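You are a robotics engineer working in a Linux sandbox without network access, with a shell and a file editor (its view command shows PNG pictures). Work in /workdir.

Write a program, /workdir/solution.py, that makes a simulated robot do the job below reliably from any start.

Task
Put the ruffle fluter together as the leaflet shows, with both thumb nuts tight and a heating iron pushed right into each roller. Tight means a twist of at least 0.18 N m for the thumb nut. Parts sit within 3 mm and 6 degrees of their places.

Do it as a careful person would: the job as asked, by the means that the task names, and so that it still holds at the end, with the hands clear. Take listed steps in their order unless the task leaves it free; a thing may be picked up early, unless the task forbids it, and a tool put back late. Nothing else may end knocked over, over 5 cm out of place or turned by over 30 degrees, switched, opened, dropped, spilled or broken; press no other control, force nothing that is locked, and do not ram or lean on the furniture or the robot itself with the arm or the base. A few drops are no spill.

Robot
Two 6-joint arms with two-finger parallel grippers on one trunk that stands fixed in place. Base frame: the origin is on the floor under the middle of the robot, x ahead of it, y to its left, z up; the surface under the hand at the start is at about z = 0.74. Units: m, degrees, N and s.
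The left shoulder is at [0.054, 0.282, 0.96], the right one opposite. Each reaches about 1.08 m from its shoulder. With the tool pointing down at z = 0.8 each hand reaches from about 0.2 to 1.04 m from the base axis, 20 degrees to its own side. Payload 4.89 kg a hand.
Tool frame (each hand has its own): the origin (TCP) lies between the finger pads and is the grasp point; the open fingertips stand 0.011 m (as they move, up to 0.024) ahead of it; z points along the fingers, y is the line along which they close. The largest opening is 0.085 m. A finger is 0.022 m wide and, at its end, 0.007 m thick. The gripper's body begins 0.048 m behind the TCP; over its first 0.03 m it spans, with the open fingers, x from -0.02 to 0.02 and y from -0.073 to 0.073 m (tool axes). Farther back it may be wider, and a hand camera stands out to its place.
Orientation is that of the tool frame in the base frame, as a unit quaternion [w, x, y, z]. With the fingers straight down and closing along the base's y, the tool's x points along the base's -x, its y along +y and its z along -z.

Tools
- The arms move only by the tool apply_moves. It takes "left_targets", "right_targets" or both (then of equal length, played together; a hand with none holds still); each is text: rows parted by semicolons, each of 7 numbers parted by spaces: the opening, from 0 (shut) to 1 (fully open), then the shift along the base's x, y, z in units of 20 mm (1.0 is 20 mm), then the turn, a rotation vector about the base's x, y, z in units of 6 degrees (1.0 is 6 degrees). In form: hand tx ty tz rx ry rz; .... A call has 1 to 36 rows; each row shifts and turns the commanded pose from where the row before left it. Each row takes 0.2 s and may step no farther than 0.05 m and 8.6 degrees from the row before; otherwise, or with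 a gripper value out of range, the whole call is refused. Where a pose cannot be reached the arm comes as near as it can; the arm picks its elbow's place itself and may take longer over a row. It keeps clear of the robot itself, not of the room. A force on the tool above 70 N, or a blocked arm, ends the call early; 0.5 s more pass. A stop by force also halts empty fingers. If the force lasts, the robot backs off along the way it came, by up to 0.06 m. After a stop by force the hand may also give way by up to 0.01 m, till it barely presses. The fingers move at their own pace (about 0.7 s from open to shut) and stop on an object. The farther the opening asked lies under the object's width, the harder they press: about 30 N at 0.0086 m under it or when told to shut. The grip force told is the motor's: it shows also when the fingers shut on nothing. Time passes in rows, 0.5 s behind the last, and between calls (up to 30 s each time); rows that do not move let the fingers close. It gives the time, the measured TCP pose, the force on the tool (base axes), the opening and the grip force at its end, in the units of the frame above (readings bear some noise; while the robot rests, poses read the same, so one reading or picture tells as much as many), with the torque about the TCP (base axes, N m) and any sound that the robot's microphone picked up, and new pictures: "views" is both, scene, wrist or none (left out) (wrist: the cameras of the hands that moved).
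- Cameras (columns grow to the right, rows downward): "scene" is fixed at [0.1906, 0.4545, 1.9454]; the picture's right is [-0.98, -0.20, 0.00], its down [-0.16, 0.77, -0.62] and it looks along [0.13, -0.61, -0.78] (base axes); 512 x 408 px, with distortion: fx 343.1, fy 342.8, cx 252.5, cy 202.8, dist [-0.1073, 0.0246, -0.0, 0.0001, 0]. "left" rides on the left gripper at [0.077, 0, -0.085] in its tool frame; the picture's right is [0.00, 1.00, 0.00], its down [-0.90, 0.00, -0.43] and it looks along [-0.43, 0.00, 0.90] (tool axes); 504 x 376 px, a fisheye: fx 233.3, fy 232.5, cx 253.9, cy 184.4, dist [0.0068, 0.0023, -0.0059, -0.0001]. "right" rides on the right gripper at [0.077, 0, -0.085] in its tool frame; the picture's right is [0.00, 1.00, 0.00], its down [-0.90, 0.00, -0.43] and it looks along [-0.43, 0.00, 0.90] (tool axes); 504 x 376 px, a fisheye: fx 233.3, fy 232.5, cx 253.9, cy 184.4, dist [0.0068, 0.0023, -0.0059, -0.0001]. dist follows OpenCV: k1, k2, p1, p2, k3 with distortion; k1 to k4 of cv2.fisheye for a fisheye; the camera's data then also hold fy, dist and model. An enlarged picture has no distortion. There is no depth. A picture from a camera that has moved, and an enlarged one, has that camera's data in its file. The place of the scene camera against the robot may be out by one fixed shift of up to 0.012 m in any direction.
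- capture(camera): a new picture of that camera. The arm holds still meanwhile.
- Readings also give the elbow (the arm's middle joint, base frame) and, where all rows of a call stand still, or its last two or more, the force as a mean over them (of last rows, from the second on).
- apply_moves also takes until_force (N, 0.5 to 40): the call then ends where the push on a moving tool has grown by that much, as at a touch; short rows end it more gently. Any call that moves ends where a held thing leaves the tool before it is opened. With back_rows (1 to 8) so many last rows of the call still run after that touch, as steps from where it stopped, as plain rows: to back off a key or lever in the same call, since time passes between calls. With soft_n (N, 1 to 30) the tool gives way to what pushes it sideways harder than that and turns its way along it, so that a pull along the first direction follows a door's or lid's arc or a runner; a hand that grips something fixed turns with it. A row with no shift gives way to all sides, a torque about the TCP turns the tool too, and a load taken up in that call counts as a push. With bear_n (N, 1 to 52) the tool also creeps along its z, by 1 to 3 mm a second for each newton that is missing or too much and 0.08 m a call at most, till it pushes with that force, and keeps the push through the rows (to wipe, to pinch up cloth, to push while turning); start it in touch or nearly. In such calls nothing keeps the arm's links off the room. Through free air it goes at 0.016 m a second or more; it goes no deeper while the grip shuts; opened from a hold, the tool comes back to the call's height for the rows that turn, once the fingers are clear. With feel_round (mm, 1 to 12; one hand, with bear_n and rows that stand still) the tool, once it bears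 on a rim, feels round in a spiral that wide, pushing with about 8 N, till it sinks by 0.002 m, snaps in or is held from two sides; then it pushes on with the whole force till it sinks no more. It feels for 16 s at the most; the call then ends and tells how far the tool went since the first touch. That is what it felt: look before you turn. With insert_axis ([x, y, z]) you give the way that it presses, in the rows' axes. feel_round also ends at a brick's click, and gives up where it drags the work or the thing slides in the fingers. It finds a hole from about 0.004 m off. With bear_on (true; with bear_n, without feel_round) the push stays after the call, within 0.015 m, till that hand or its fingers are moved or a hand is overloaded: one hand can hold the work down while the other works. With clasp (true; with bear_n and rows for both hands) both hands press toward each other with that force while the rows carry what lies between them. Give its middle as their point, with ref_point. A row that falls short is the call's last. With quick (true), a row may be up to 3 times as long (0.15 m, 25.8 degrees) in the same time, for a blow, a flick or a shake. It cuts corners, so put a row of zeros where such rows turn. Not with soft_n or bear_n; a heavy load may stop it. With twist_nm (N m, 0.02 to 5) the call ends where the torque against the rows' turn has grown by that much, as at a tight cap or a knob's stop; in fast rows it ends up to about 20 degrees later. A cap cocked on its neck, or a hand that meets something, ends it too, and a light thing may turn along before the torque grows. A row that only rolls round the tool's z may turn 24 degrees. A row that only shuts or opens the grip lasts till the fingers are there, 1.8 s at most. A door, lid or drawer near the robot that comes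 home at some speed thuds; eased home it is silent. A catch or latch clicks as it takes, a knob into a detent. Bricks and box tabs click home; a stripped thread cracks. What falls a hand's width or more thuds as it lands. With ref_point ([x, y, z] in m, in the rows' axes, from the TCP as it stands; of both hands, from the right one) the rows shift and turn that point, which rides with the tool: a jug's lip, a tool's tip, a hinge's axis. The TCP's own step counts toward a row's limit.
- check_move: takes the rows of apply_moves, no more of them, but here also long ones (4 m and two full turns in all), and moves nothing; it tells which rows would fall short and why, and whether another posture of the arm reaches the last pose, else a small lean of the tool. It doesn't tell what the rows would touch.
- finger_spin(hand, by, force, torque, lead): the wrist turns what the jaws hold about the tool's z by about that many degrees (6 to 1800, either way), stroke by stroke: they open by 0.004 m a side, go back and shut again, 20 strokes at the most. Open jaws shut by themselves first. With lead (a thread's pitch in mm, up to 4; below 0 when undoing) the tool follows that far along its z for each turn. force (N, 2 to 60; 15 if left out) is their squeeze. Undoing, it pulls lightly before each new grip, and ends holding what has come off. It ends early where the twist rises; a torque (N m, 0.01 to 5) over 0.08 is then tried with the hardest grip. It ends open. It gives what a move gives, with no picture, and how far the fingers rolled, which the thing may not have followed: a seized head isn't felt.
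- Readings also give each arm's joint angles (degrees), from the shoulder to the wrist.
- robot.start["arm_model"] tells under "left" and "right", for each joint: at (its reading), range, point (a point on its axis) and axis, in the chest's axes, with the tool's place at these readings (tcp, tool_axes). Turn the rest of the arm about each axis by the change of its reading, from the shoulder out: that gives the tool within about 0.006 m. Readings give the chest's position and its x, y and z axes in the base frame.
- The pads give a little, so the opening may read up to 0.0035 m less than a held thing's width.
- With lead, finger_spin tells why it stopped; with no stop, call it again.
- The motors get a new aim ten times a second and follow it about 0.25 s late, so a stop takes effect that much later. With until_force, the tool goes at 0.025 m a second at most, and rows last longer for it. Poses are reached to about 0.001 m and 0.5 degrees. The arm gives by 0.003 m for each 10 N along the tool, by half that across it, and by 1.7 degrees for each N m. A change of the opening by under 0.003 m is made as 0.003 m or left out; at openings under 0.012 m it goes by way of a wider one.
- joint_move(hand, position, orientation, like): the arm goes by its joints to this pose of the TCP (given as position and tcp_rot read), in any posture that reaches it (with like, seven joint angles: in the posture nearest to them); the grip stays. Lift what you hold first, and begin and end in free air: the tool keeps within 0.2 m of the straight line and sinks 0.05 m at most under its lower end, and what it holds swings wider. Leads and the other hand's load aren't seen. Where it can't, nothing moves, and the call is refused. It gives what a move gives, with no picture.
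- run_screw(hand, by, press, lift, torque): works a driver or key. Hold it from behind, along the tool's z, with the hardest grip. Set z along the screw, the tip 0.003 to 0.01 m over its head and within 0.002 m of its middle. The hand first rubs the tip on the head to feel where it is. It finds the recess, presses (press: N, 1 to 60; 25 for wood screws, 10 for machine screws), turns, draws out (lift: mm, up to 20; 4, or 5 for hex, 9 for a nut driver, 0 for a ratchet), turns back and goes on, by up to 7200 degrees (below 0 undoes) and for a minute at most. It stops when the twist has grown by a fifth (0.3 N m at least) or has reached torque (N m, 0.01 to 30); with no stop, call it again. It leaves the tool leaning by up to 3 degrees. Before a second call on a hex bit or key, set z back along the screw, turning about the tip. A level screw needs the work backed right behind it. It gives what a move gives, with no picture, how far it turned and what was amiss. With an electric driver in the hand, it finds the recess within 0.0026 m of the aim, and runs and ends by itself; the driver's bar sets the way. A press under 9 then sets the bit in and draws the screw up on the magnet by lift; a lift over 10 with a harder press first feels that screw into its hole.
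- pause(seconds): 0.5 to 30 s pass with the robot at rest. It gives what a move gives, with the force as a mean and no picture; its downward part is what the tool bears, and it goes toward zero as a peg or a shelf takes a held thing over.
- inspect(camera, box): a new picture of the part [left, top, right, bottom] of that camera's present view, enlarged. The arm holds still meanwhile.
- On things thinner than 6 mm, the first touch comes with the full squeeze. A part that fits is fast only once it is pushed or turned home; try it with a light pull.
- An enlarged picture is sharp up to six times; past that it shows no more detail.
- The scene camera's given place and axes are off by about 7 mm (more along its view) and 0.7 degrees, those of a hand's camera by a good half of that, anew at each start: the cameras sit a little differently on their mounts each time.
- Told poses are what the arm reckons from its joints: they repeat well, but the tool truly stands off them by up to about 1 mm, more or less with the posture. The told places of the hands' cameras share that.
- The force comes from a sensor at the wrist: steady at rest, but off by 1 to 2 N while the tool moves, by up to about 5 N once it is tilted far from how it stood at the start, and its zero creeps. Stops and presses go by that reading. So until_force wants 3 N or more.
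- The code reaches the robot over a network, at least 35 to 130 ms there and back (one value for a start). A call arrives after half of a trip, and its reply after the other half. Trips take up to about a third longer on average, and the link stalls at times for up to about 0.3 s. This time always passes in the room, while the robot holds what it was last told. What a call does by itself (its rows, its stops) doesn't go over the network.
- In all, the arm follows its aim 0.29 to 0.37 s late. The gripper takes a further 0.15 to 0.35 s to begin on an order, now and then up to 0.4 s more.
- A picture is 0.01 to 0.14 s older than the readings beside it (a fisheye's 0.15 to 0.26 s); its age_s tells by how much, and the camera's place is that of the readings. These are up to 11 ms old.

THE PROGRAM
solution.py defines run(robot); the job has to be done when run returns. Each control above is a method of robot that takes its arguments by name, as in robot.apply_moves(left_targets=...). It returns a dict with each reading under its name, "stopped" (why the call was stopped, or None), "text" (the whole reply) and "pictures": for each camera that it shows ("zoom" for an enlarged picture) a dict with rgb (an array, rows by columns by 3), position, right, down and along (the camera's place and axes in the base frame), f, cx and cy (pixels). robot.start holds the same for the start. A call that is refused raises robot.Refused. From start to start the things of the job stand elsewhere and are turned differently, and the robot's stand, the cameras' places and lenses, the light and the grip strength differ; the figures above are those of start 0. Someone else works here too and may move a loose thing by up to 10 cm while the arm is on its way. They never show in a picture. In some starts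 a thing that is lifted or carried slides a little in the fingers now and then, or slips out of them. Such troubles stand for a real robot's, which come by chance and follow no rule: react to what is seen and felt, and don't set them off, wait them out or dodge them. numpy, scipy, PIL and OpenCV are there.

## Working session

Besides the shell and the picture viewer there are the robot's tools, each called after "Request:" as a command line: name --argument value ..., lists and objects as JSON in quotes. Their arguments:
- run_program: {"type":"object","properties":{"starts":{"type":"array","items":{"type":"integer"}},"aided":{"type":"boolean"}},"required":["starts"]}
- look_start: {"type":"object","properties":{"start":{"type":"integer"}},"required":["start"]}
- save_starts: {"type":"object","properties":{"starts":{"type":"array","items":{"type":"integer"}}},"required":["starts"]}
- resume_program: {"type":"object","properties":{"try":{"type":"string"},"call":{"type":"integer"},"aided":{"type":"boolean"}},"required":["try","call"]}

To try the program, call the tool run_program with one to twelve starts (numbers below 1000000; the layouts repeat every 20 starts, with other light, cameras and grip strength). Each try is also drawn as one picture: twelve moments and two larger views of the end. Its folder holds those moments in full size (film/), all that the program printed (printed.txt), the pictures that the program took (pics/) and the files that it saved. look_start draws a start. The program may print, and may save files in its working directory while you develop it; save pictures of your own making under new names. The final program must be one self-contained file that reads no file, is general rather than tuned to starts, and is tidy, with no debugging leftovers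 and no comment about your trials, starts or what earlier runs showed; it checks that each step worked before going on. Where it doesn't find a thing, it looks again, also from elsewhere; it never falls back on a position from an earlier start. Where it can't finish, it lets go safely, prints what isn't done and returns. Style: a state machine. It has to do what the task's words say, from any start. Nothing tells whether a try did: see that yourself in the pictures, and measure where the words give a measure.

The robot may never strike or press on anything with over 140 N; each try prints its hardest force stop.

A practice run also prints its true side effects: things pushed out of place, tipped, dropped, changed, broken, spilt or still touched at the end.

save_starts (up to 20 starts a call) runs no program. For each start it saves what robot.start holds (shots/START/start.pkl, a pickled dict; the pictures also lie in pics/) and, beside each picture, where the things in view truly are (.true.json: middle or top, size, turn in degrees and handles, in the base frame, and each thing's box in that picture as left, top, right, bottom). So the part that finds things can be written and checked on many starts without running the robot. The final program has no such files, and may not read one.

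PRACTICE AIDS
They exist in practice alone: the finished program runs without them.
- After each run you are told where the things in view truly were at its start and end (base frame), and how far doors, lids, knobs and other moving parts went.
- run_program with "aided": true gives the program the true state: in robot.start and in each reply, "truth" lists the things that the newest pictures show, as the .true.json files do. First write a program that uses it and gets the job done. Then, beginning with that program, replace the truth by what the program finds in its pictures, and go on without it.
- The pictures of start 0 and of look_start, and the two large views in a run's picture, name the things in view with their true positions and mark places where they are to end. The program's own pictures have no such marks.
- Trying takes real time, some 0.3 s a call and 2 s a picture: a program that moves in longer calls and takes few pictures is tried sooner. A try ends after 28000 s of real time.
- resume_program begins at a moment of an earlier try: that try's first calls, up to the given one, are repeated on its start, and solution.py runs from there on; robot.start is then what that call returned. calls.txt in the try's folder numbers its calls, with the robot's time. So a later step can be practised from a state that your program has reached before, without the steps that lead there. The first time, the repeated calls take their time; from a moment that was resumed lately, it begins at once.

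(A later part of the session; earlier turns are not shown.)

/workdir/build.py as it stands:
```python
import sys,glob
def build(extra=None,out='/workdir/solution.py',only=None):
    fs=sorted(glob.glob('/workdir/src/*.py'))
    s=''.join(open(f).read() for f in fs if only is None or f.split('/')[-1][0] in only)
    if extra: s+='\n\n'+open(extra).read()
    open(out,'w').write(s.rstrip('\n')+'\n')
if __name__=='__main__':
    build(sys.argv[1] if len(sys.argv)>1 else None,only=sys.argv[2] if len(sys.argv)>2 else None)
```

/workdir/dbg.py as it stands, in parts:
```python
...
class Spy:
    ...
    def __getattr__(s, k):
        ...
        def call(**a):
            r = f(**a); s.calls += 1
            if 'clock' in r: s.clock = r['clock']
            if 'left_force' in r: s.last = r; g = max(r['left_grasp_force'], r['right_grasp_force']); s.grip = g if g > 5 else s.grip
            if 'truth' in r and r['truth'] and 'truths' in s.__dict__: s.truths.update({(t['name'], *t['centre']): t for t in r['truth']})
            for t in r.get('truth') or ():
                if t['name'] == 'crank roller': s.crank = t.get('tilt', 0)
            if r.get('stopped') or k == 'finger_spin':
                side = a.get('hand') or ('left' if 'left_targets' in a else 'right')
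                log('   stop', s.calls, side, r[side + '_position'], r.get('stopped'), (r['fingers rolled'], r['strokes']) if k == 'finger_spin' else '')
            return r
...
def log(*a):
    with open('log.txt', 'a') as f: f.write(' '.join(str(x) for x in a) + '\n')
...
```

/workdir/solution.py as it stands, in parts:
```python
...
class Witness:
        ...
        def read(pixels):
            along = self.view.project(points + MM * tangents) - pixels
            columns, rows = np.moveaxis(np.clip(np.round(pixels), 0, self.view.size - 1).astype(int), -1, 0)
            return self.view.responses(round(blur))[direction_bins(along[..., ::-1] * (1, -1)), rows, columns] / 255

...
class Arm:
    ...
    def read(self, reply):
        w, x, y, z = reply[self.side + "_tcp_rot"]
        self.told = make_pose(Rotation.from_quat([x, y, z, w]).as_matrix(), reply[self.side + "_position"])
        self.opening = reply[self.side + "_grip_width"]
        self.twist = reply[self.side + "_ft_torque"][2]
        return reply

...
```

```bash
cd /workdir; cat src/f_scene.py
```

```text
# ---------------------------------------------------------------- what is on the table

@dataclass(eq=False)
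class Thing:
    kind: Kind
    pose: np.ndarray
    quality: float = 1.0    # how well the pictures bore it out

    @property
    def body(self):
        return self.kind.shape, self.pose

    @property
    def middle(self):
        return carry(self.pose, self.kind.shape.middle)

    @property
    def hull(self):
        return carry(self.pose, self.kind.shape.hull)

    def distance(self, other, most):
        return separation(*self.body, *other.body, most)


class Ground:
    """A map of the table: where it is free, and how high the unknown things on it may stand."""

    CORNER, CELLS, CELL = np.array([0.2, -0.62]), (200, 250), 5 * MM
    STEEPNESS = (1.75, 3.5)

    def __init__(self, views, level, bodies, earlier=None):
        self.level = level
        steps = np.moveaxis(np.indices(self.CELLS), 0, -1)
        self.places = np.dstack([self.CORNER + steps * self.CELL, np.full(self.CELLS, level)])
        seen, bare, explained = np.zeros((3, *self.CELLS), np.uint8)
        for view in views:
            pixels = view.project(self.places)
            inside = view.inside(pixels)
            columns, rows = np.round(pixels[inside]).astype(int).T
            seen[inside] |= 1 - view.silhouette([view.gripper], 6)[rows, columns]
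            bare[inside] |= view.bare(level)[rows, columns]
            explained[inside] |= view.silhouette(bodies, 10)[rows, columns]
        if earlier:
            bare |= earlier.free & (seen == 0)
        free = cv2.morphologyEx(bare | explained, cv2.MORPH_CLOSE, np.ones((2, 2), np.uint8))
        pieces = cv2.connectedComponents(cv2.morphologyEx(free, cv2.MORPH_OPEN, disc(1)), connectivity=4)[1]
        self.free = pieces == np.bincount(pieces[pieces > 0], minlength=2).argmax()
        self.depths = distance_transform_edt(~self.free, self.CELL)
        table = self.places[self.free & (bare > 0)]
        rise = distance_transform_edt(~self.free, np.multiply(self.STEEPNESS, self.CELL))
        on_or_beyond = self.outline(np.vstack([table, table + X]))
        self.heights = np.where(on_or_beyond & ~self.free, np.minimum(rise + 5 * MM, 0.24), 0)

    def cells(self, points):
        cells = np.round((points[:, :2] - self.CORNER) / self.CELL).astype(np.int32)
        return np.clip(cells, 0, np.subtract(self.CELLS, 1)).astype(np.int32)

    def outline(self, points):
        """The cells within the convex hull of the points."""
        hull = cv2.convexHull(np.ascontiguousarray(self.cells(points)[:, ::-1]))
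        return cv2.fillConvexPoly(np.zeros(self.CELLS, np.uint8), hull, 1) > 0

    def depth(self, point):
        """How far a point is from where the table is free."""
        return self.depths[tuple(self.cells(point[None])[0])]

    def clearance(self, points):
        """The table's level is well known, so that a small gap to it counts for more."""
        heights = self.heights[tuple(self.cells(points).T)]
        above = points[:, 2] - self.level
        return np.where(heights > 0, (above - heights) / 2, 2 * above).min()


class Scene:
    """What is known of the table and the things on it."""

    def __init__(self):
        self.frame = self.rack = self.ground = self.workplace = None
        self.steps, self.loose, self.fitted = leaflet_steps(), [], {}

    @property
    def undone(self):
        return [step for step in self.steps if step not in self.fitted]

    def lacks(self, kind):
        """Whether fewer parts of the kind are known than are still needed."""
        return sum(thing.kind is kind for thing in self.loose) < sum(step.kind is kind for step in self.undone)

    def in_fluter(self, thing):
        """The thing's pose in the fluter's axes."""
        return inverse(self.frame.pose) @ thing.pose

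    def leads_to(self, thing, step):
        """Whether the thing is in the step's place or on its way into it."""
        return thing.kind is step.kind and any(way.is_under_way(self.in_fluter(thing)) for way in step.variants())

    def on_the_way(self, step):
        return [thing for thing in self.loose if self.leads_to(thing, step)]

    def is_begun(self, thing):
        return any(self.leads_to(thing, step) for step in self.undone)

    def has_room(self, thing):
        """Whether the thing is above the table and no known thing takes up the same place. A part may sit
        on a stud or in a bore that is meant for it."""
        core = carry(thing.pose, np.vstack([(corners + corners.mean(0)) / 2 for corners in thing.kind.shape.corners]))
        passed = (RACK, CRANK, PLAIN) if thing.kind is IRON else (RACK,)
        others = self.loose if self.is_begun(thing) else self.things()
        return core[:, 2].min() > self.level - 4 * MM and all(
            other.kind.shape.distance(carry(inverse(other.pose), core), MM) > -2 * MM
            and other.distance(thing, MM) > -4 * MM for other in others if other.kind not in passed)

    @property
    def level(self):
        return self.frame.pose[2, 3] if self.frame else 0.74

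    def things(self, without=None):
        return [thing for thing in (self.frame, self.rack, *self.fitted.values(), *self.loose)
                if thing and thing is not without]

    def bodies(self, without=None):
        return [thing.body for thing in self.things(without)]

    def clearance(self, bodies, most, without=None):
        """The bodies' least distance from anything, if it is under `most`."""
        room = most
        for shape, pose in bodies if self.ground else ():
            room = min(room, self.ground.clearance(carry(pose, shape.ribs)))
            for other in self.bodies(without):
                if room > 0:
                    room = min(room, separation(shape, pose, *other, room))
        return room

    def free_spots(self, thing):
        """Spots on the table for the thing, among the other parts; the roomy and near ones first.
        Gives for each the ways (direction up, pose) in which the thing fits there."""
        kind, ground, free = thing.kind, self.ground, self.ground.free.copy()
        for other in self.things(without=thing):
            free &= ~ground.outline(other.hull)
        room = distance_transform_edt(free, ground.CELL)
        off_frame = np.linalg.norm(ground.places - self.frame.middle, axis=2)
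        merit = (np.minimum(room - kind.shape.radius, 0.06) + 0.3 * np.minimum(off_frame, 0.2)
                 - 0.05 * np.linalg.norm(ground.places - thing.middle, axis=2)
                 - 0.3 * np.maximum(np.linalg.norm(ground.places - (0.58, 0, self.level), axis=2), 0.2))
        left = self.workplace & (room > 25 * MM)
        while left.any():
            spot = ground.places[left][merit[left].argmax()]
            left &= np.linalg.norm(ground.places - spot, axis=2) > 0.08
            ways = [(up, kind.lying(up, self.level, spot, yaw)) for up in kind.ups for yaw in range(0, 360, 45)]
            ways = [way for way in ways if room[tuple(ground.cells(carry(way[1], kind.shape.ribs)).T)].min() > 12 * MM]
            if ways:
                yield ways


class Hands:
    """The two arms. Only one of them is out over the table at a time."""

    def __init__(self, robot, scene):
        self.arms = [Arm(robot, side) for side in ("right", "left")]
        self.scene = scene

    def route(self, arm, goal, load):
        """Up, across and down, no higher than is needed to pass over everything."""
        def clear(pose):
            bodies = arm.bodies(pose, max(arm.opening, arm.asked)) + [(shape, pose @ grasp) for shape, grasp in load]
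            return self.scene.clearance(bodies, 0.02) > 0.014

        def raised(pose):
            return next(filter(clear, (moved(pose, up * Z) for up in np.arange(0, 0.25, 0.012))), pose)

        distance, angle = gap(arm.pose, goal)
        if distance < 0.012 and angle < 10:
            return [goal]
        ends = raised(arm.pose), raised(goal)
        for height in self.scene.level + np.arange(0.07, 0.37, 0.02):
            start, end = (at_height(pose, max(height, pose[2, 3])) for pose in ends)
            if all(clear(arm.within_reach(pose)) for pose in arm.way(start, end, 0.02)):
                break
        poses = [pose for leg in itertools.pairwise((arm.pose, start, end, goal)) for pose in arm.way(*leg, 0.04)]
        return [*map(arm.within_reach, poses[:-1]), goal]

    def travel(self, arm, goal, load=()):
        """Takes the hand to the goal. Its load is a list of shapes with their poses in the tool's axes."""
        for other in self.arms:
            if other is not arm:
                self.park(other)
        arm.go(*self.route(arm, goal, load))

    def park(self, arm):
        if gap(arm.pose, arm.home)[0] > 0.02:
            arm.go(*self.route(arm, arm.home, ()))

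    def look(self, arm, points, margin, without=None):
        view = arm.look(points, margin)
        view.hiders = [view.gripper, *self.scene.bodies(without)]
        return view

    def can_stand(self, arm, pose):
        return arm.slack(pose) > 0.01 and self.scene.clearance(arm.bodies(pose, FULL_OPENING), 0.03) > 0.025

    def look_from(self, stands, point, radius, without=None):
        """A picture from the first of the stands (arm, tool pose) that is within reach and clear."""
        for arm, pose in stands:
            if self.can_stand(arm, pose):
                with contextlib.suppress(OutOfReach):
                    self.travel(arm, pose)
                    return self.look(arm, point, radius, without)
        raise Trouble("there is no place to look from")

    def look_about(self, arms, point, radius, distance, slant, azimuth):
        """A picture from that side (see Arm.viewpoint), or from as near to it as a hand gets."""
        changes = sorted(itertools.product(range(len(arms)), (0, 1, 2), range(0, 61 - slant, 5), (1, 0.7, 0.4, 0)),
                         key=lambda c: 20 * c[0] + 12 * c[1] + c[2] + abs(azimuth) * (1 - c[3]) / 2)
        stands = ((arms[k], arms[k].viewpoint(point, distance + 0.04 * farther, slant + more, azimuth * share))
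                  for k, farther, more, share in changes)
        return self.look_from(stands, point, radius)

    def nearest_first(self, point):
        """The arms, the one that has the shorter way to the point first."""
        return sorted(self.arms, key=lambda arm: np.linalg.norm(arm.pose[:3, 3] - point))

    def looks_at(self, thing, distance, margin, ways):
        """Pictures from different sides, first from that which shows most of the thing and of where it
        is along those ways."""
        shape, others = thing.kind.shape, self.scene.bodies(without=thing)
        stands, middle = [], thing.middle
        for (rank, arm), farther, slant, azimuth in itertools.product(enumerate(self.nearest_first(middle)), (0, 1),
                                                                      (5, 20, 35, 50), range(-120, 121, 30)):
            pose = arm.viewpoint(middle, distance + 0.06 * farther, slant, azimuth)
            eye = arm.camera(pose)[:3, 3]
            points = carry(thing.pose, shape.outline(carry(inverse(thing.pose), eye))[0])[::3]
            shown = (~hidden(points, eye, others)).sum()
            across = np.linalg.norm(np.cross(unit(eye - middle), ways), axis=1).prod()
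            stands.append((shown * across * 0.75 ** (rank + farther) * (1 - abs(azimuth) / 900), arm, pose))
        stands = [stand[1:] for stand in sorted(stands, key=lambda stand: -stand[0])]
        while stands:
            view = self.look_from(stands, middle, shape.radius + margin, without=thing)
            yield view
            stands = [(arm, pose) for arm, pose in stands
                      if angle_between(arm.camera(pose)[:3, 3] - middle, view.eye - middle) > 30
                      and self.can_stand(arm, pose)]
```

```bash
cd /workdir; python3 - <<'E'
s=open('dbg.py').read()
old="            if r.get('stopped') or k == 'finger_spin':"
new="""            if k == 'apply_moves' and 'reach' in r.get('text', '').split('\\n')[0].lower() + r.get('text', '')[:400].lower():
                log('   REACH', s.calls, r['text'][:260].replace('\\n', ' | '))
"""+old
assert old in s
open('dbg.py','w').write(s.replace(old,new,1))
E
grep -rh -i "reach" runs/049*/calls.txt runs/050*/calls.txt 2>/dev/null | cut -c1-300 | head -3; python3 build.py dbg.py; python3 -c "import ast;ast.parse(open('solution.py').read())"; cat dbg_opts.py; ls runs | tail -5
```

```text
DBG.update(most_time=5000, nut_test=1)
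046_start293
047_start266
048_start217
049_start237
050_start237
```

Request:
run_program --starts '[237,266,293,217,216,206]' --aided true

```text
start 237: the program ran to its end; ended at 1763 s after 904 calls; force stops 0; side effects: none; picture: runs/051_start237/film.png
truly, at the start (base frame, m): half bearing middle [0.649, 0.346, 0.748], turned -16.0 degrees; half bearing middle [0.635, 0.133, 0.748], turned -90.0 degrees; double bearing middle [0.53, 0.065, 0.755], turned 73.0 degrees; rubber buffer middle [0.418, 0.287, 0.747], turned -133.0 degrees; half bearing middle [0.761, 0.067, 0.748], turned -161.0 degrees; half bearing middle [0.654, 0.187, 0.748], turned -67.0 degrees; double bearing middle [0.603, 0.322, 0.755], turned -159.0 degrees; rubber buffer middle [0.651, 0.407, 0.747], turned -62.0 degrees; crank roller middle [0.624, -0.086, 0.761], turned 68.0 degrees; plain roller middle [0.792, -0.207, 0.784], turned -107.0 degrees; heating iron middle [0.847, -0.209, 0.774], turned -107.0 degrees; heating iron middle [0.89, -0.222, 0.774], turned -107.0 degrees; fluter yoke middle [0.77, 0.23, 0.753], turned 115.0 degrees; feed block middle [0.88, 0.195, 0.767], turned -100.0 degrees; thumb nut middle [0.847, -0.067, 0.748], turned 66.0 degrees; thumb nut middle [0.767, -0.06, 0.748], turned 5.0 degrees
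truly, at the end (base frame, m): half bearing middle [0.7, 0.088, 0.782], turned 90.0 degrees; half bearing middle [0.7, -0.028, 0.828], turned 90.0 degrees; double bearing middle [0.7, -0.028, 0.805], turned -90.0 degrees; rubber buffer middle [0.7, -0.028, 0.842], turned -90.0 degrees; half bearing middle [0.7, -0.028, 0.782], turned -90.0 degrees; half bearing middle [0.7, 0.088, 0.828], turned -90.0 degrees; double bearing middle [0.7, 0.088, 0.805], turned -90.0 degrees; rubber buffer middle [0.7, 0.088, 0.842], turned -90.0 degrees; crank roller middle [0.699, 0.009, 0.779], turned -90.0 degrees; plain roller middle [0.7, 0.029, 0.819], turned -90.0 degrees; heating iron middle [0.7, 0.064, 0.789], turned -90.0 degrees; heating iron middle [0.7, 0.064, 0.819], turned -90.0 degrees; fluter yoke middle [0.701, 0.031, 0.863], turned -90.0 degrees; feed block middle [0.654, 0.03, 0.779], turned -90.0 degrees; thumb nut middle [0.719, 0.088, 0.864], turned 79.0 degrees; thumb nut middle [0.719, -0.028, 0.864], turned 157.0 degrees
The fluter is put together.
nut test left thumb nut grip 34 wrenched [0.29, 0.35, 0.39] 0.07/0.0 0.20/1.0 0.45/2.0 0.46/2.0 0.34/2.0 0.31/2.0 0.26/2.0 0.19/2.0 0.13/2.0
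nut test right thumb nut grip 35 wrenched [0.19, 0.29, 0.28, 0.29, 0.37, 0.31, 0.35, 0.36, 0.45] -0.01/0.0 0.13/0.0 0.43/0.0 0.37/0.0 0.29/0.0 0.30/0.0 0.25/0.0 0.17/0.0 0.10/0.0
calls 904 views 128 clock 1762.6 real 2632 cpu 293 MB 379

start 266: the program ran to its end; ended at 2298 s after 1273 calls; force stops 0; side effects: none; picture: runs/051_start266/film.png
truly, at the start (base frame, m): half bearing middle [0.783, 0.03, 0.748], turned 76.0 degrees; half bearing middle [0.551, 0.004, 0.748], turned -57.0 degrees; double bearing middle [0.693, 0.332, 0.755], turned 21.0 degrees; rubber buffer middle [0.822, -0.055, 0.747], turned -125.0 degrees; half bearing middle [0.599, 0.231, 0.748], turned 30.0 degrees; half bearing middle [0.529, 0.052, 0.748], turned -64.0 degrees; double bearing middle [0.504, 0.29, 0.755], turned 88.0 degrees; rubber buffer middle [0.8, 0.077, 0.747], turned -63.0 degrees; crank roller middle [0.479, -0.216, 0.755], turned -112.0 degrees; plain roller middle [0.768, -0.301, 0.784], turned -109.0 degrees; heating iron middle [0.823, -0.304, 0.774], turned -109.0 degrees; heating iron middle [0.866, -0.318, 0.774], turned -109.0 degrees; fluter yoke middle [0.868, 0.268, 0.753], turned 36.0 degrees; feed block middle [0.679, 0.107, 0.767], turned -77.0 degrees; thumb nut middle [0.833, 0.022, 0.748], turned 86.0 degrees; thumb nut middle [0.826, -0.161, 0.748], turned 7.0 degrees
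truly, at the end (base frame, m): half bearing middle [0.7, -0.128, 0.782], turned 90.0 degrees; half bearing middle [0.7, -0.128, 0.828], turned -90.0 degrees; double bearing middle [0.7, -0.012, 0.805], turned -90.0 degrees; rubber buffer middle [0.7, -0.012, 0.842], turned 90.0 degrees; half bearing middle [0.7, -0.012, 0.782], turned 90.0 degrees; half bearing middle [0.7, -0.012, 0.828], turned 90.0 degrees; double bearing middle [0.7, -0.128, 0.805], turned 90.0 degrees; rubber buffer middle [0.7, -0.128, 0.842], turned 90.0 degrees; crank roller middle [0.7, -0.091, 0.779], turned -90.0 degrees; plain roller middle [0.7, -0.071, 0.819], turned 90.0 degrees; heating iron middle [0.7, -0.036, 0.819], turned -90.0 degrees; heating iron middle [0.7, -0.035, 0.789], turned -90.0 degrees; fluter yoke middle [0.701, -0.069, 0.863], turned -90.0 degrees; feed block middle [0.655, -0.07, 0.779], turned 89.0 degrees; thumb nut middle [0.719, -0.128, 0.864], turned -108.0 degrees; thumb nut middle [0.719, -0.012, 0.864], turned 25.0 degrees
PICK: the right hand was stopped: stopped in row 4 (right hand): the held thing left the tool; the commanded pose is now the measured one
PICK: the double bearing is not where it was seen
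CARRY: the left hand was stopped: stopped in row 12 (left hand): the held thing left the tool; the commanded pose is now the measured one
CARRY: the left hand was stopped: stopped in row 15 (left hand): the held thing left the tool; the commanded pose is now the measured one
The fluter is put together.
nut test left thumb nut grip 24 wrenched [0.15, 0.2, 0.17, 0.23, 0.21, 0.25, 0.23, 0.2, 0.21, 0.3, 0.3, 0.31, 0.31, 0.29] 0.12/0.0 0.05/0.0 0.04/0.0 -0.04/0.0 0.16/0.0 0.26/1.0 0.25/1.0 0.24/1.0 0.18/1.0
nut test right thumb nut grip 24 wrenched [0.18, 0.18, 0.17, 0.18, 0.21, 0.21, 0.17, 0.23, 0.21, 0.2, 0.23, 0.23, 0.23, 0.26] 0.10/0.0 0.06/0.0 0.02/0.0 -0.04/0.0 0.18/0.0 0.23/1.0 0.20/1.0 0.19/2.0 0.13/2.0
calls 1273 views 144 clock 2297.7 real 3680 cpu 383 MB 364

start 293: the program ran to its end; ended at 2088 s after 1162 calls; force stops 0; side effects: none; picture: runs/051_start293/film.png
truly, at the start (base frame, m): half bearing middle [0.61, 0.285, 0.748], turned 72.0 degrees; half bearing middle [0.593, 0.027, 0.748], turned -66.0 degrees; double bearing middle [0.832, 0.124, 0.755], turned -46.0 degrees; rubber buffer middle [0.682, 0.217, 0.747], turned -134.0 degrees; half bearing middle [0.746, 0.256, 0.748], turned -124.0 degrees; half bearing middle [0.677, 0.054, 0.748], turned -118.0 degrees; double bearing middle [0.497, 0.064, 0.755], turned 135.0 degrees; rubber buffer middle [0.931, 0.29, 0.747], turned -26.0 degrees; crank roller middle [0.538, -0.174, 0.755], turned -29.0 degrees; plain roller middle [0.837, -0.281, 0.784], turned -95.0 degrees; heating iron middle [0.891, -0.271, 0.774], turned -95.0 degrees; heating iron middle [0.935, -0.275, 0.774], turned -95.0 degrees; fluter yoke middle [0.755, 0.14, 0.753], turned -80.0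 degrees; feed block middle [0.88, -0.022, 0.767], turned 172.0 degrees; thumb nut middle [0.831, -0.137, 0.748], turned 145.0 degrees; thumb nut middle [0.902, -0.1, 0.748], turned -2.0 degrees
truly, at the end (base frame, m): half bearing middle [0.75, -0.012, 0.782], turned 90.0 degrees; half bearing middle [0.75, -0.012, 0.828], turned -90.0 degrees; double bearing middle [0.75, -0.012, 0.805], turned -90.0 degrees; rubber buffer middle [0.75, -0.012, 0.842], turned 90.0 degrees; half bearing middle [0.75, -0.128, 0.782], turned 90.0 degrees; half bearing middle [0.75, -0.128, 0.828], turned -90.0 degrees; double bearing middle [0.75, -0.128, 0.805], turned 90.0 degrees; rubber buffer middle [0.75, -0.128, 0.842], turned -90.0 degrees; crank roller middle [0.75, -0.091, 0.779], turned -90.0 degrees; plain roller middle [0.75, -0.071, 0.819], turned -90.0 degrees; heating iron middle [0.75, -0.036, 0.789], turned -90.0 degrees; heating iron middle [0.75, -0.036, 0.819], turned -90.0 degrees; fluter yoke middle [0.751, -0.069, 0.863], turned 90.0 degrees; feed block middle [0.705, -0.07, 0.779], turned 90.0 degrees; thumb nut middle [0.769, -0.012, 0.864], turned -4.0 degrees; thumb nut middle [0.769, -0.128, 0.864], turned 5.0 degrees
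PICK: the half bearing is not where it was seen
The fluter is put together.
nut test left thumb nut grip 24 wrenched [0.16, 0.2, 0.21, 0.17, 0.23, 0.24, 0.24, 0.21, 0.24, 0.21, 0.29, 0.28, 0.29, 0.28] 0.03/0.0 0.21/0.0 0.29/1.0 0.27/1.0 0.21/1.0 0.16/1.0 0.12/1.0 0.08/1.0 0.02/1.0
nut test right thumb nut grip 24 wrenched [0.21, 0.22, 0.17, 0.2, 0.21, 0.23, 0.26, 0.23, 0.2, 0.27, 0.25, 0.24, 0.26, 0.26] 0.04/0.0 0.04/0.0 -0.04/0.0 0.19/0.0 0.26/1.0 0.23/1.0 0.20/2.0 0.15/2.0 0.10/2.0
calls 1162 views 120 clock 2088.0 real 3666 cpu 319 MB 397

start 217: the program ran to its end; ended at 1984 s after 959 calls; force stops 0; side effects: none; picture: runs/051_start217/film.png
truly, at the start (base frame, m): half bearing middle [0.649, 0.347, 0.748], turned -16.0 degrees; half bearing middle [0.635, 0.133, 0.748], turned -90.0 degrees; double bearing middle [0.53, 0.065, 0.755], turned 73.0 degrees; rubber buffer middle [0.418, 0.287, 0.747], turned -133.0 degrees; half bearing middle [0.761, 0.068, 0.748], turned -161.0 degrees; half bearing middle [0.653, 0.187, 0.748], turned -67.0 degrees; double bearing middle [0.603, 0.322, 0.755], turned -159.0 degrees; rubber buffer middle [0.651, 0.407, 0.747], turned -62.0 degrees; crank roller middle [0.624, -0.086, 0.761], turned 68.0 degrees; plain roller middle [0.792, -0.207, 0.784], turned -107.0 degrees; heating iron middle [0.847, -0.208, 0.774], turned -107.0 degrees; heating iron middle [0.89, -0.222, 0.774], turned -107.0 degrees; fluter yoke middle [0.77, 0.23, 0.753], turned 115.0 degrees; feed block middle [0.88, 0.195, 0.767], turned -100.0 degrees; thumb nut middle [0.847, -0.067, 0.748], turned 66.0 degrees; thumb nut middle [0.767, -0.06, 0.748], turned 5.0 degrees
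truly, at the end (base frame, m): half bearing middle [0.7, 0.088, 0.782], turned 90.0 degrees; half bearing middle [0.7, -0.028, 0.828], turned -90.0 degrees; double bearing middle [0.7, 0.089, 0.805], turned -90.0 degrees; rubber buffer middle [0.7, -0.028, 0.842], turned -90.0 degrees; half bearing middle [0.7, -0.028, 0.782], turned 90.0 degrees; half bearing middle [0.7, 0.088, 0.828], turned -90.0 degrees; double bearing middle [0.7, -0.028, 0.805], turned 90.0 degrees; rubber buffer middle [0.7, 0.088, 0.842], turned -90.0 degrees; crank roller middle [0.7, 0.009, 0.779], turned -90.0 degrees; plain roller middle [0.7, 0.029, 0.819], turned 90.0 degrees; heating iron middle [0.7, 0.064, 0.789], turned -90.0 degrees; heating iron middle [0.7, 0.064, 0.819], turned -90.0 degrees; fluter yoke middle [0.701, 0.031, 0.863], turned -90.0 degrees; feed block middle [0.655, 0.03, 0.779], turned -90.0 degrees; thumb nut middle [0.719, 0.088, 0.864], turned 86.0 degrees; thumb nut middle [0.719, -0.028, 0.864], turned 172.0 degrees
CARRY: the right hand was stopped: stopped in row 13 (right hand): the held thing left the tool; the commanded pose is now the measured one
PICK: the yoke is not where it was seen
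CARRY: the right hand was stopped: stopped in row 9 (right hand): the held thing left the tool; the commanded pose is now the measured one
CARRY: the thumb nut has slipped out
The fluter is put together.
nut test left thumb nut grip 40 wrenched [0.24, 0.45] 0.46/1.0 0.41/1.0 0.27/1.0 0.27/1.0 0.15/1.0 0.08/1.0 0.00/1.0 0.32/1.0 0.58/1.0
nut test right thumb nut grip 41 wrenched [0.22, 0.32, 0.34, 0.39] 0.28/1.0 0.22/1.0 0.18/1.0 0.11/1.0 0.03/1.0 0.27/2.0 0.37/3.0 0.41/5.0 0.45/7.0
calls 959 views 161 clock 1983.8 real 2660 cpu 370 MB 364

start 216: the program ran to its end; ended at 2059 s after 1079 calls; force stops 0; side effects: none; picture: runs/051_start216/film.png
truly, at the start (base frame, m): half bearing middle [0.681, 0.319, 0.748], turned -9.0 degrees; half bearing middle [0.798, 0.172, 0.748], turned -124.0 degrees; double bearing middle [0.678, 0.265, 0.755], turned 101.0 degrees; rubber buffer middle [0.832, 0.016, 0.747], turned -160.0 degrees; half bearing middle [0.808, 0.09, 0.748], turned 63.0 degrees; half bearing middle [0.67, 0.156, 0.748], turned -86.0 degrees; double bearing middle [0.726, 0.107, 0.755], turned 88.0 degrees; rubber buffer middle [0.788, 0.239, 0.747], turned 99.0 degrees; crank roller middle [0.602, -0.154, 0.755], turned 163.0 degrees; plain roller middle [0.835, -0.277, 0.784], turned -101.0 degrees; heating iron middle [0.89, -0.273, 0.774], turned -101.0 degrees; heating iron middle [0.934, -0.282, 0.774], turned -101.0 degrees; fluter yoke middle [0.871, 0.289, 0.753], turned 75.0 degrees; feed block middle [0.937, 0.07, 0.767], turned 70.0 degrees; thumb nut middle [0.894, -0.132, 0.748], turned -117.0 degrees; thumb nut middle [0.942, -0.037, 0.748], turned -127.0 degrees
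truly, at the end (base frame, m): half bearing middle [0.75, 0.038, 0.782], turned -90.0 degrees; double bearing middle [0.75, 0.038, 0.805], turned 90.0 degrees; rubber buffer middle [0.75, -0.078, 0.842], turned -90.0 degrees; half bearing middle [0.75, -0.078, 0.782], turned -90.0 degrees; half bearing middle [0.75, -0.078, 0.828], turned 90.0 degrees; double bearing middle [0.75, -0.078, 0.805], turned 90.0 degrees; crank roller middle [0.749, -0.041, 0.779], turned -90.0 degrees; plain roller middle [0.75, -0.021, 0.819], turned 90.0 degrees; heating iron middle [0.75, 0.014, 0.789], turned -90.0 degrees; heating iron middle [0.75, 0.014, 0.819], turned -90.0 degrees; fluter yoke middle [0.751, -0.019, 0.863], turned -90.0 degrees; feed block middle [0.705, -0.02, 0.779], turned 89.0 degrees; thumb nut middle [0.769, 0.038, 0.864], turned 22.0 degrees; thumb nut middle [0.769, -0.078, 0.864], turned -138.0 degrees
CARRY: the right hand was stopped: stopped in row 10 (right hand): the held thing left the tool; the commanded pose is now the measured one
The fluter is put together.
nut test left thumb nut grip 32 wrenched [0.26, 0.29, 0.28, 0.38, 0.37, 0.39] 0.25/1.0 0.26/1.0 0.20/1.0 0.04/1.0 0.04/1.0 0.00/1.0 0.07/1.0 0.32/1.0 0.35/1.0
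nut test right thumb nut grip 32 wrenched [0.19, 0.22, 0.24, 0.23, 0.31, 0.31, 0.32, 0.29, 0.34, 0.31, 0.29, 0.33, 0.36, 0.35] 0.39/0.0 0.34/0.0 0.26/0.0 0.22/0.0 0.15/0.0 0.09/0.0 0.04/0.0 0.08/0.0 0.32/0.0
calls 1079 views 131 clock 2059.3 real 3139 cpu 368 MB 392

start 206: the program ran to its end; ended at 2533 s after 1420 calls; force stops 0; side effects: none; picture: runs/051_start206/film.png
truly, at the start (base frame, m): half bearing middle [0.783, 0.03, 0.748], turned 76.0 degrees; half bearing middle [0.551, 0.004, 0.748], turned -57.0 degrees; double bearing middle [0.693, 0.332, 0.755], turned 21.0 degrees; rubber buffer middle [0.822, -0.055, 0.747], turned -125.0 degrees; half bearing middle [0.599, 0.231, 0.748], turned 30.0 degrees; half bearing middle [0.529, 0.052, 0.748], turned -64.0 degrees; double bearing middle [0.504, 0.29, 0.755], turned 88.0 degrees; rubber buffer middle [0.8, 0.077, 0.747], turned -63.0 degrees; crank roller middle [0.479, -0.216, 0.755], turned -112.0 degrees; plain roller middle [0.768, -0.301, 0.784], turned -109.0 degrees; heating iron middle [0.823, -0.304, 0.774], turned -109.0 degrees; heating iron middle [0.866, -0.318, 0.774], turned -109.0 degrees; fluter yoke middle [0.868, 0.268, 0.753], turned 36.0 degrees; feed block middle [0.679, 0.107, 0.767], turned -77.0 degrees; thumb nut middle [0.833, 0.022, 0.748], turned 86.0 degrees; thumb nut middle [0.826, -0.161, 0.748], turned 7.0 degrees
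truly, at the end (base frame, m): half bearing middle [0.7, -0.012, 0.782], turned 90.0 degrees; half bearing middle [0.7, -0.128, 0.782], turned 90.0 degrees; double bearing middle [0.7, -0.012, 0.805], turned 90.0 degrees; rubber buffer middle [0.7, -0.012, 0.842], turned 90.0 degrees; half bearing middle [0.7, -0.128, 0.828], turned 90.0 degrees; half bearing middle [0.7, -0.012, 0.828], turned -90.0 degrees; double bearing middle [0.7, -0.128, 0.805], turned 90.0 degrees; rubber buffer middle [0.7, -0.128, 0.842], turned 90.0 degrees; crank roller middle [0.7, -0.091, 0.779], turned -90.0 degrees; plain roller middle [0.7, -0.071, 0.819], turned 90.0 degrees; heating iron middle [0.7, -0.035, 0.819], turned -90.0 degrees; heating iron middle [0.7, -0.036, 0.789], turned -90.0 degrees; fluter yoke middle [0.701, -0.069, 0.863], turned -90.0 degrees; feed block middle [0.655, -0.07, 0.779], turned -91.0 degrees; thumb nut middle [0.719, -0.128, 0.864], turned -40.0 degrees; thumb nut middle [0.719, -0.012, 0.864], turned 13.0 degrees
CARRY: the half bearing has slipped out
INSERT: the half bearing does not go in
The fluter is put together.
nut test left thumb nut grip 27 wrenched [0.17, 0.22, 0.22, 0.27, 0.25, 0.23, 0.27, 0.28, 0.31, 0.38, 0.35, 0.36, 0.34, 0.34] 0.31/1.0 0.27/1.0 0.22/1.0 0.16/1.0 0.13/1.0 0.08/1.0 0.00/1.0 0.15/1.0 0.38/1.0
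nut test right thumb nut grip 27 wrenched [0.18, 0.24, 0.21, 0.24, 0.24, 0.28, 0.24, 0.23, 0.27, 0.28, 0.26, 0.24, 0.32, 0.28] 0.21/0.0 0.16/0.0 0.09/0.0 0.05/0.0 0.01/0.0 0.22/0.0 0.29/1.0 0.27/1.0 0.23/2.0
calls 1420 views 166 clock 2533.1 real 4065 cpu 373 MB 378
```

```bash
cd /workdir; grep -c REACH runs/051*/log.txt; grep -h REACH runs/051*/log.txt | cut -c1-260 | head; grep -n -B40 -A12 "does not go in" runs/051_start206/log.txt | cut -c1-220 | tail -90
```

```text
runs/051_start206/log.txt:0
runs/051_start216/log.txt:0
runs/051_start217/log.txt:0
runs/051_start237/log.txt:0
runs/051_start266/log.txt:0
runs/051_start293/log.txt:0
408-   fit 101 half bearing share 0.69 merit 50 vs start [0.0, 1.1, 0.0] [-0.4, -0.0, 0.1]
409-   fit 101 half bearing share 0.96 merit 123 vs start [0.1, 0.1, -1.3] [-0.0, -0.5, 0.1]
410-   fit 102 frame share 0.85 merit 68 vs start [0.3, -0.0, 0.0] [0.0, 0.0, 0.0]
411-   opening 18.7 grasp vs nominal (tool axes) [0.2, -0.5, 1.5] [-0.6, 0.5, -0.0]
412-INSERT call 507 view 103 t 990.9 
413-   stop 508 left [0.7001, -0.1266, 0.8701] stopped in row 9 (left hand): the force on the tool changed by as much as was asked; the commanded pose now lies on the row's line, as far along as the tool got 
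414-   at [-0.1, 0.3, 18.6] [0.2, 0.2, 0.3] force [-0.3, 0.1, 2.3]
415-   at [-0.1, 0.3, 18.6] [0.2, 0.2, 0.3] force [-0.3, 0.1, 2.3]
416-   at [-0.1, 0.3, 18.6] [0.2, 0.2, 0.3] force [-0.3, 0.1, 2.3]
417-LINE_UP call 509 view 103 t 995.1 
418-   fit 103 half bearing share 0.9 merit 117 vs start [0.0, 2.0, 0.0] [0.4, -0.0, -0.1]
419-   fit 103 half bearing share 0.9 merit 118 vs start [0.0, -0.1, -0.1] [0.3, -0.1, -0.1]
420-   fit 103 half bearing share 0.94 merit 130 vs start [4.4, -0.1, 5.6] [-0.2, 30.6, 0.0]
421-   fit 104 frame share 0.82 merit 62 vs start [0.3, 0.1, 0.0] [0.0, 0.0, 0.0]
422-   opening 18.7 grasp vs nominal (tool axes) [-0.0, -0.1, 1.9] [-0.3, -0.8, -0.1]
423-INSERT call 516 view 105 t 1001.9 
424-   stop 517 left [0.7007, -0.1271, 0.8703] stopped in row 9 (left hand): the force on the tool changed by as much as was asked; the commanded pose now lies on the row's line, as far along as the tool got 
425-   at [0.2, 0.6, 18.5] [0.4, 0.1, -0.1] force [0.4, 0.4, 2.5]
426-   at [0.2, 0.6, 18.5] [0.4, 0.1, -0.1] force [0.4, 0.4, 2.5]
427-   at [0.2, 0.6, 18.5] [0.4, 0.1, -0.1] force [0.4, 0.4, 2.5]
428-LINE_UP call 518 view 105 t 1006.1 
429-   fit 105 half bearing share 0.99 merit 133 vs start [0.0, 1.3, 0.0] [-0.1, 0.0, 0.2]
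430-   fit 105 half bearing share 0.96 merit 124 vs start [-0.0, 0.0, -0.1] [-0.0, 0.2, -0.0]
431-   fit 106 frame share 0.8 merit 58 vs start [0.2, 0.1, 0.0] [0.0, 0.0, 0.0]
432-   opening 18.7 grasp vs nominal (tool axes) [0.0, -0.5, 1.9] [-0.4, -0.6, 0.1]
433-INSERT call 525 view 107 t 1012.1 
434-   stop 526 left [0.7004, -0.1268, 0.8701] stopped in row 9 (left hand): the force on the tool changed by as much as was asked; the commanded pose now lies on the row's line, as far along as the tool got 
435-   at [0.2, 0.4, 18.2] [0.1, 0.2, 0.2] force [0.4, -0.4, 2.1]
436-   at [0.2, 0.4, 18.2] [0.1, 0.2, 0.2] force [0.4, -0.4, 2.1]
437-   at [0.2, 0.4, 18.2] [0.1, 0.2, 0.2] force [0.4, -0.4, 2.1]
438-LINE_UP call 527 view 107 t 1016.2 
439-   fit 107 half bearing share 0.98 merit 127 vs start [0.0, 1.5, 0.0] [-0.0, -0.0, 0.1]
440-   fit 107 half bearing share 0.96 merit 124 vs start [0.0, -0.0, -0.1] [0.1, -0.0, 0.0]
441-   fit 108 frame share 0.76 merit 51 vs start [0.2, -0.1, 0.0] [0.0, 0.0, 0.0]
442-   opening 18.7 grasp vs nominal (tool axes) [0.0, -0.6, 2.0] [-0.5, -0.6, 0.2]
443-INSERT call 534 view 109 t 1022.0 
444-   stop 535 left [0.7006, -0.1269, 0.8702] stopped in row 9 (left hand): the force on the tool changed by as much as was asked; the commanded pose now lies on the row's line, as far along as the tool got 
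445-   at [0.3, 0.6, 18.3] [0.3, 0.2, 0.2] force [-0.4, -0.2, 2.4]
446-   at [0.3, 0.6, 18.3] [0.3, 0.2, 0.2] force [-0.4, -0.2, 2.4]
447-   at [0.3, 0.6, 18.3] [0.3, 0.2, 0.2] force [-0.4, -0.2, 2.4]
448:   !!! Trouble the half bearing does not go in
449-RECOVER call 536 view 109 t 1026.3 
450-   stop 539 left [0.5902, 0.196, 0.7723] stopped in row 8 (left hand): the force on the tool changed by as much as was asked; the commanded pose now lies on the row's line, as far along as the tool got 
451-SEEK call 541 view 109 t 1037.0 
452-   examine 114 half bearing [0.589, 0.195, 0.748] 0.85 -> half bearing [0.59, 0.195, 0.748] [-0.01, -0.01, -1.0] 0.86
453-   last loose half bearing [0.5897, 0.1948, 0.7479] up [-0.01, -0.01, -1.0] q 0.86
454-   crank tilt 7 3
455-CHOOSE call 556 view 114 t 1064.3 right upper half bearing
456-   plan right half bearing [0.59, 0.195, 0.748] -> right upper half bearing tilts 1 0 grip [0.0, 0.0, -14.1] [0.0, 1.0, 0.0] open 30.8 standoff 12.0 cost 7.0 goalcost 0.0 cpu 4.0
457-PICK call 556 view 114 t 1064.3 
458-   fit 114 half bearing share 0.97 merit 139 vs start [0.0, 0.1, 0.0] [-0.0, 0.0, -0.4]
459-   fit 114 half bearing share 0.85 merit 120 vs start [0.0, 0.1, 0.0] [0.0, -0.0, -0.3]
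460-   fit 114 half bearing share 0.85 merit 119 vs start [0.0, 0.1, 0.0] [-0.0, 0.0, -0.3]
```

```bash
cd /workdir; cat endpics.py; python3 endpics.py 051
```

```text
import sys,glob,cv2,numpy as np
runs=sorted(glob.glob('runs/%s_start*'%sys.argv[1])); ims=[]
for r in runs:
    fs=sorted(glob.glob(r+'/pics/*_zoom.png'),key=lambda f:int(f.split('/')[-1].split('_')[0]))
    im=cv2.imread(fs[-1]); s=480/max(im.shape[:2]); im=cv2.resize(im,None,fx=s,fy=s,interpolation=cv2.INTER_AREA)
    c=np.zeros((480,480,3),np.uint8); c[:im.shape[0],:im.shape[1]]=np.clip(255*(im/255)**0.7,0,255)
    cv2.putText(c,r.split('start')[1],(5,25),0,0.8,(255,255,0),2); ims.append(c)
while len(ims)%4: ims.append(np.zeros_like(ims[0]))
cv2.imwrite('v/a.png',np.vstack([np.hstack(ims[i:i+4]) for i in range(0,len(ims),4)]))
```

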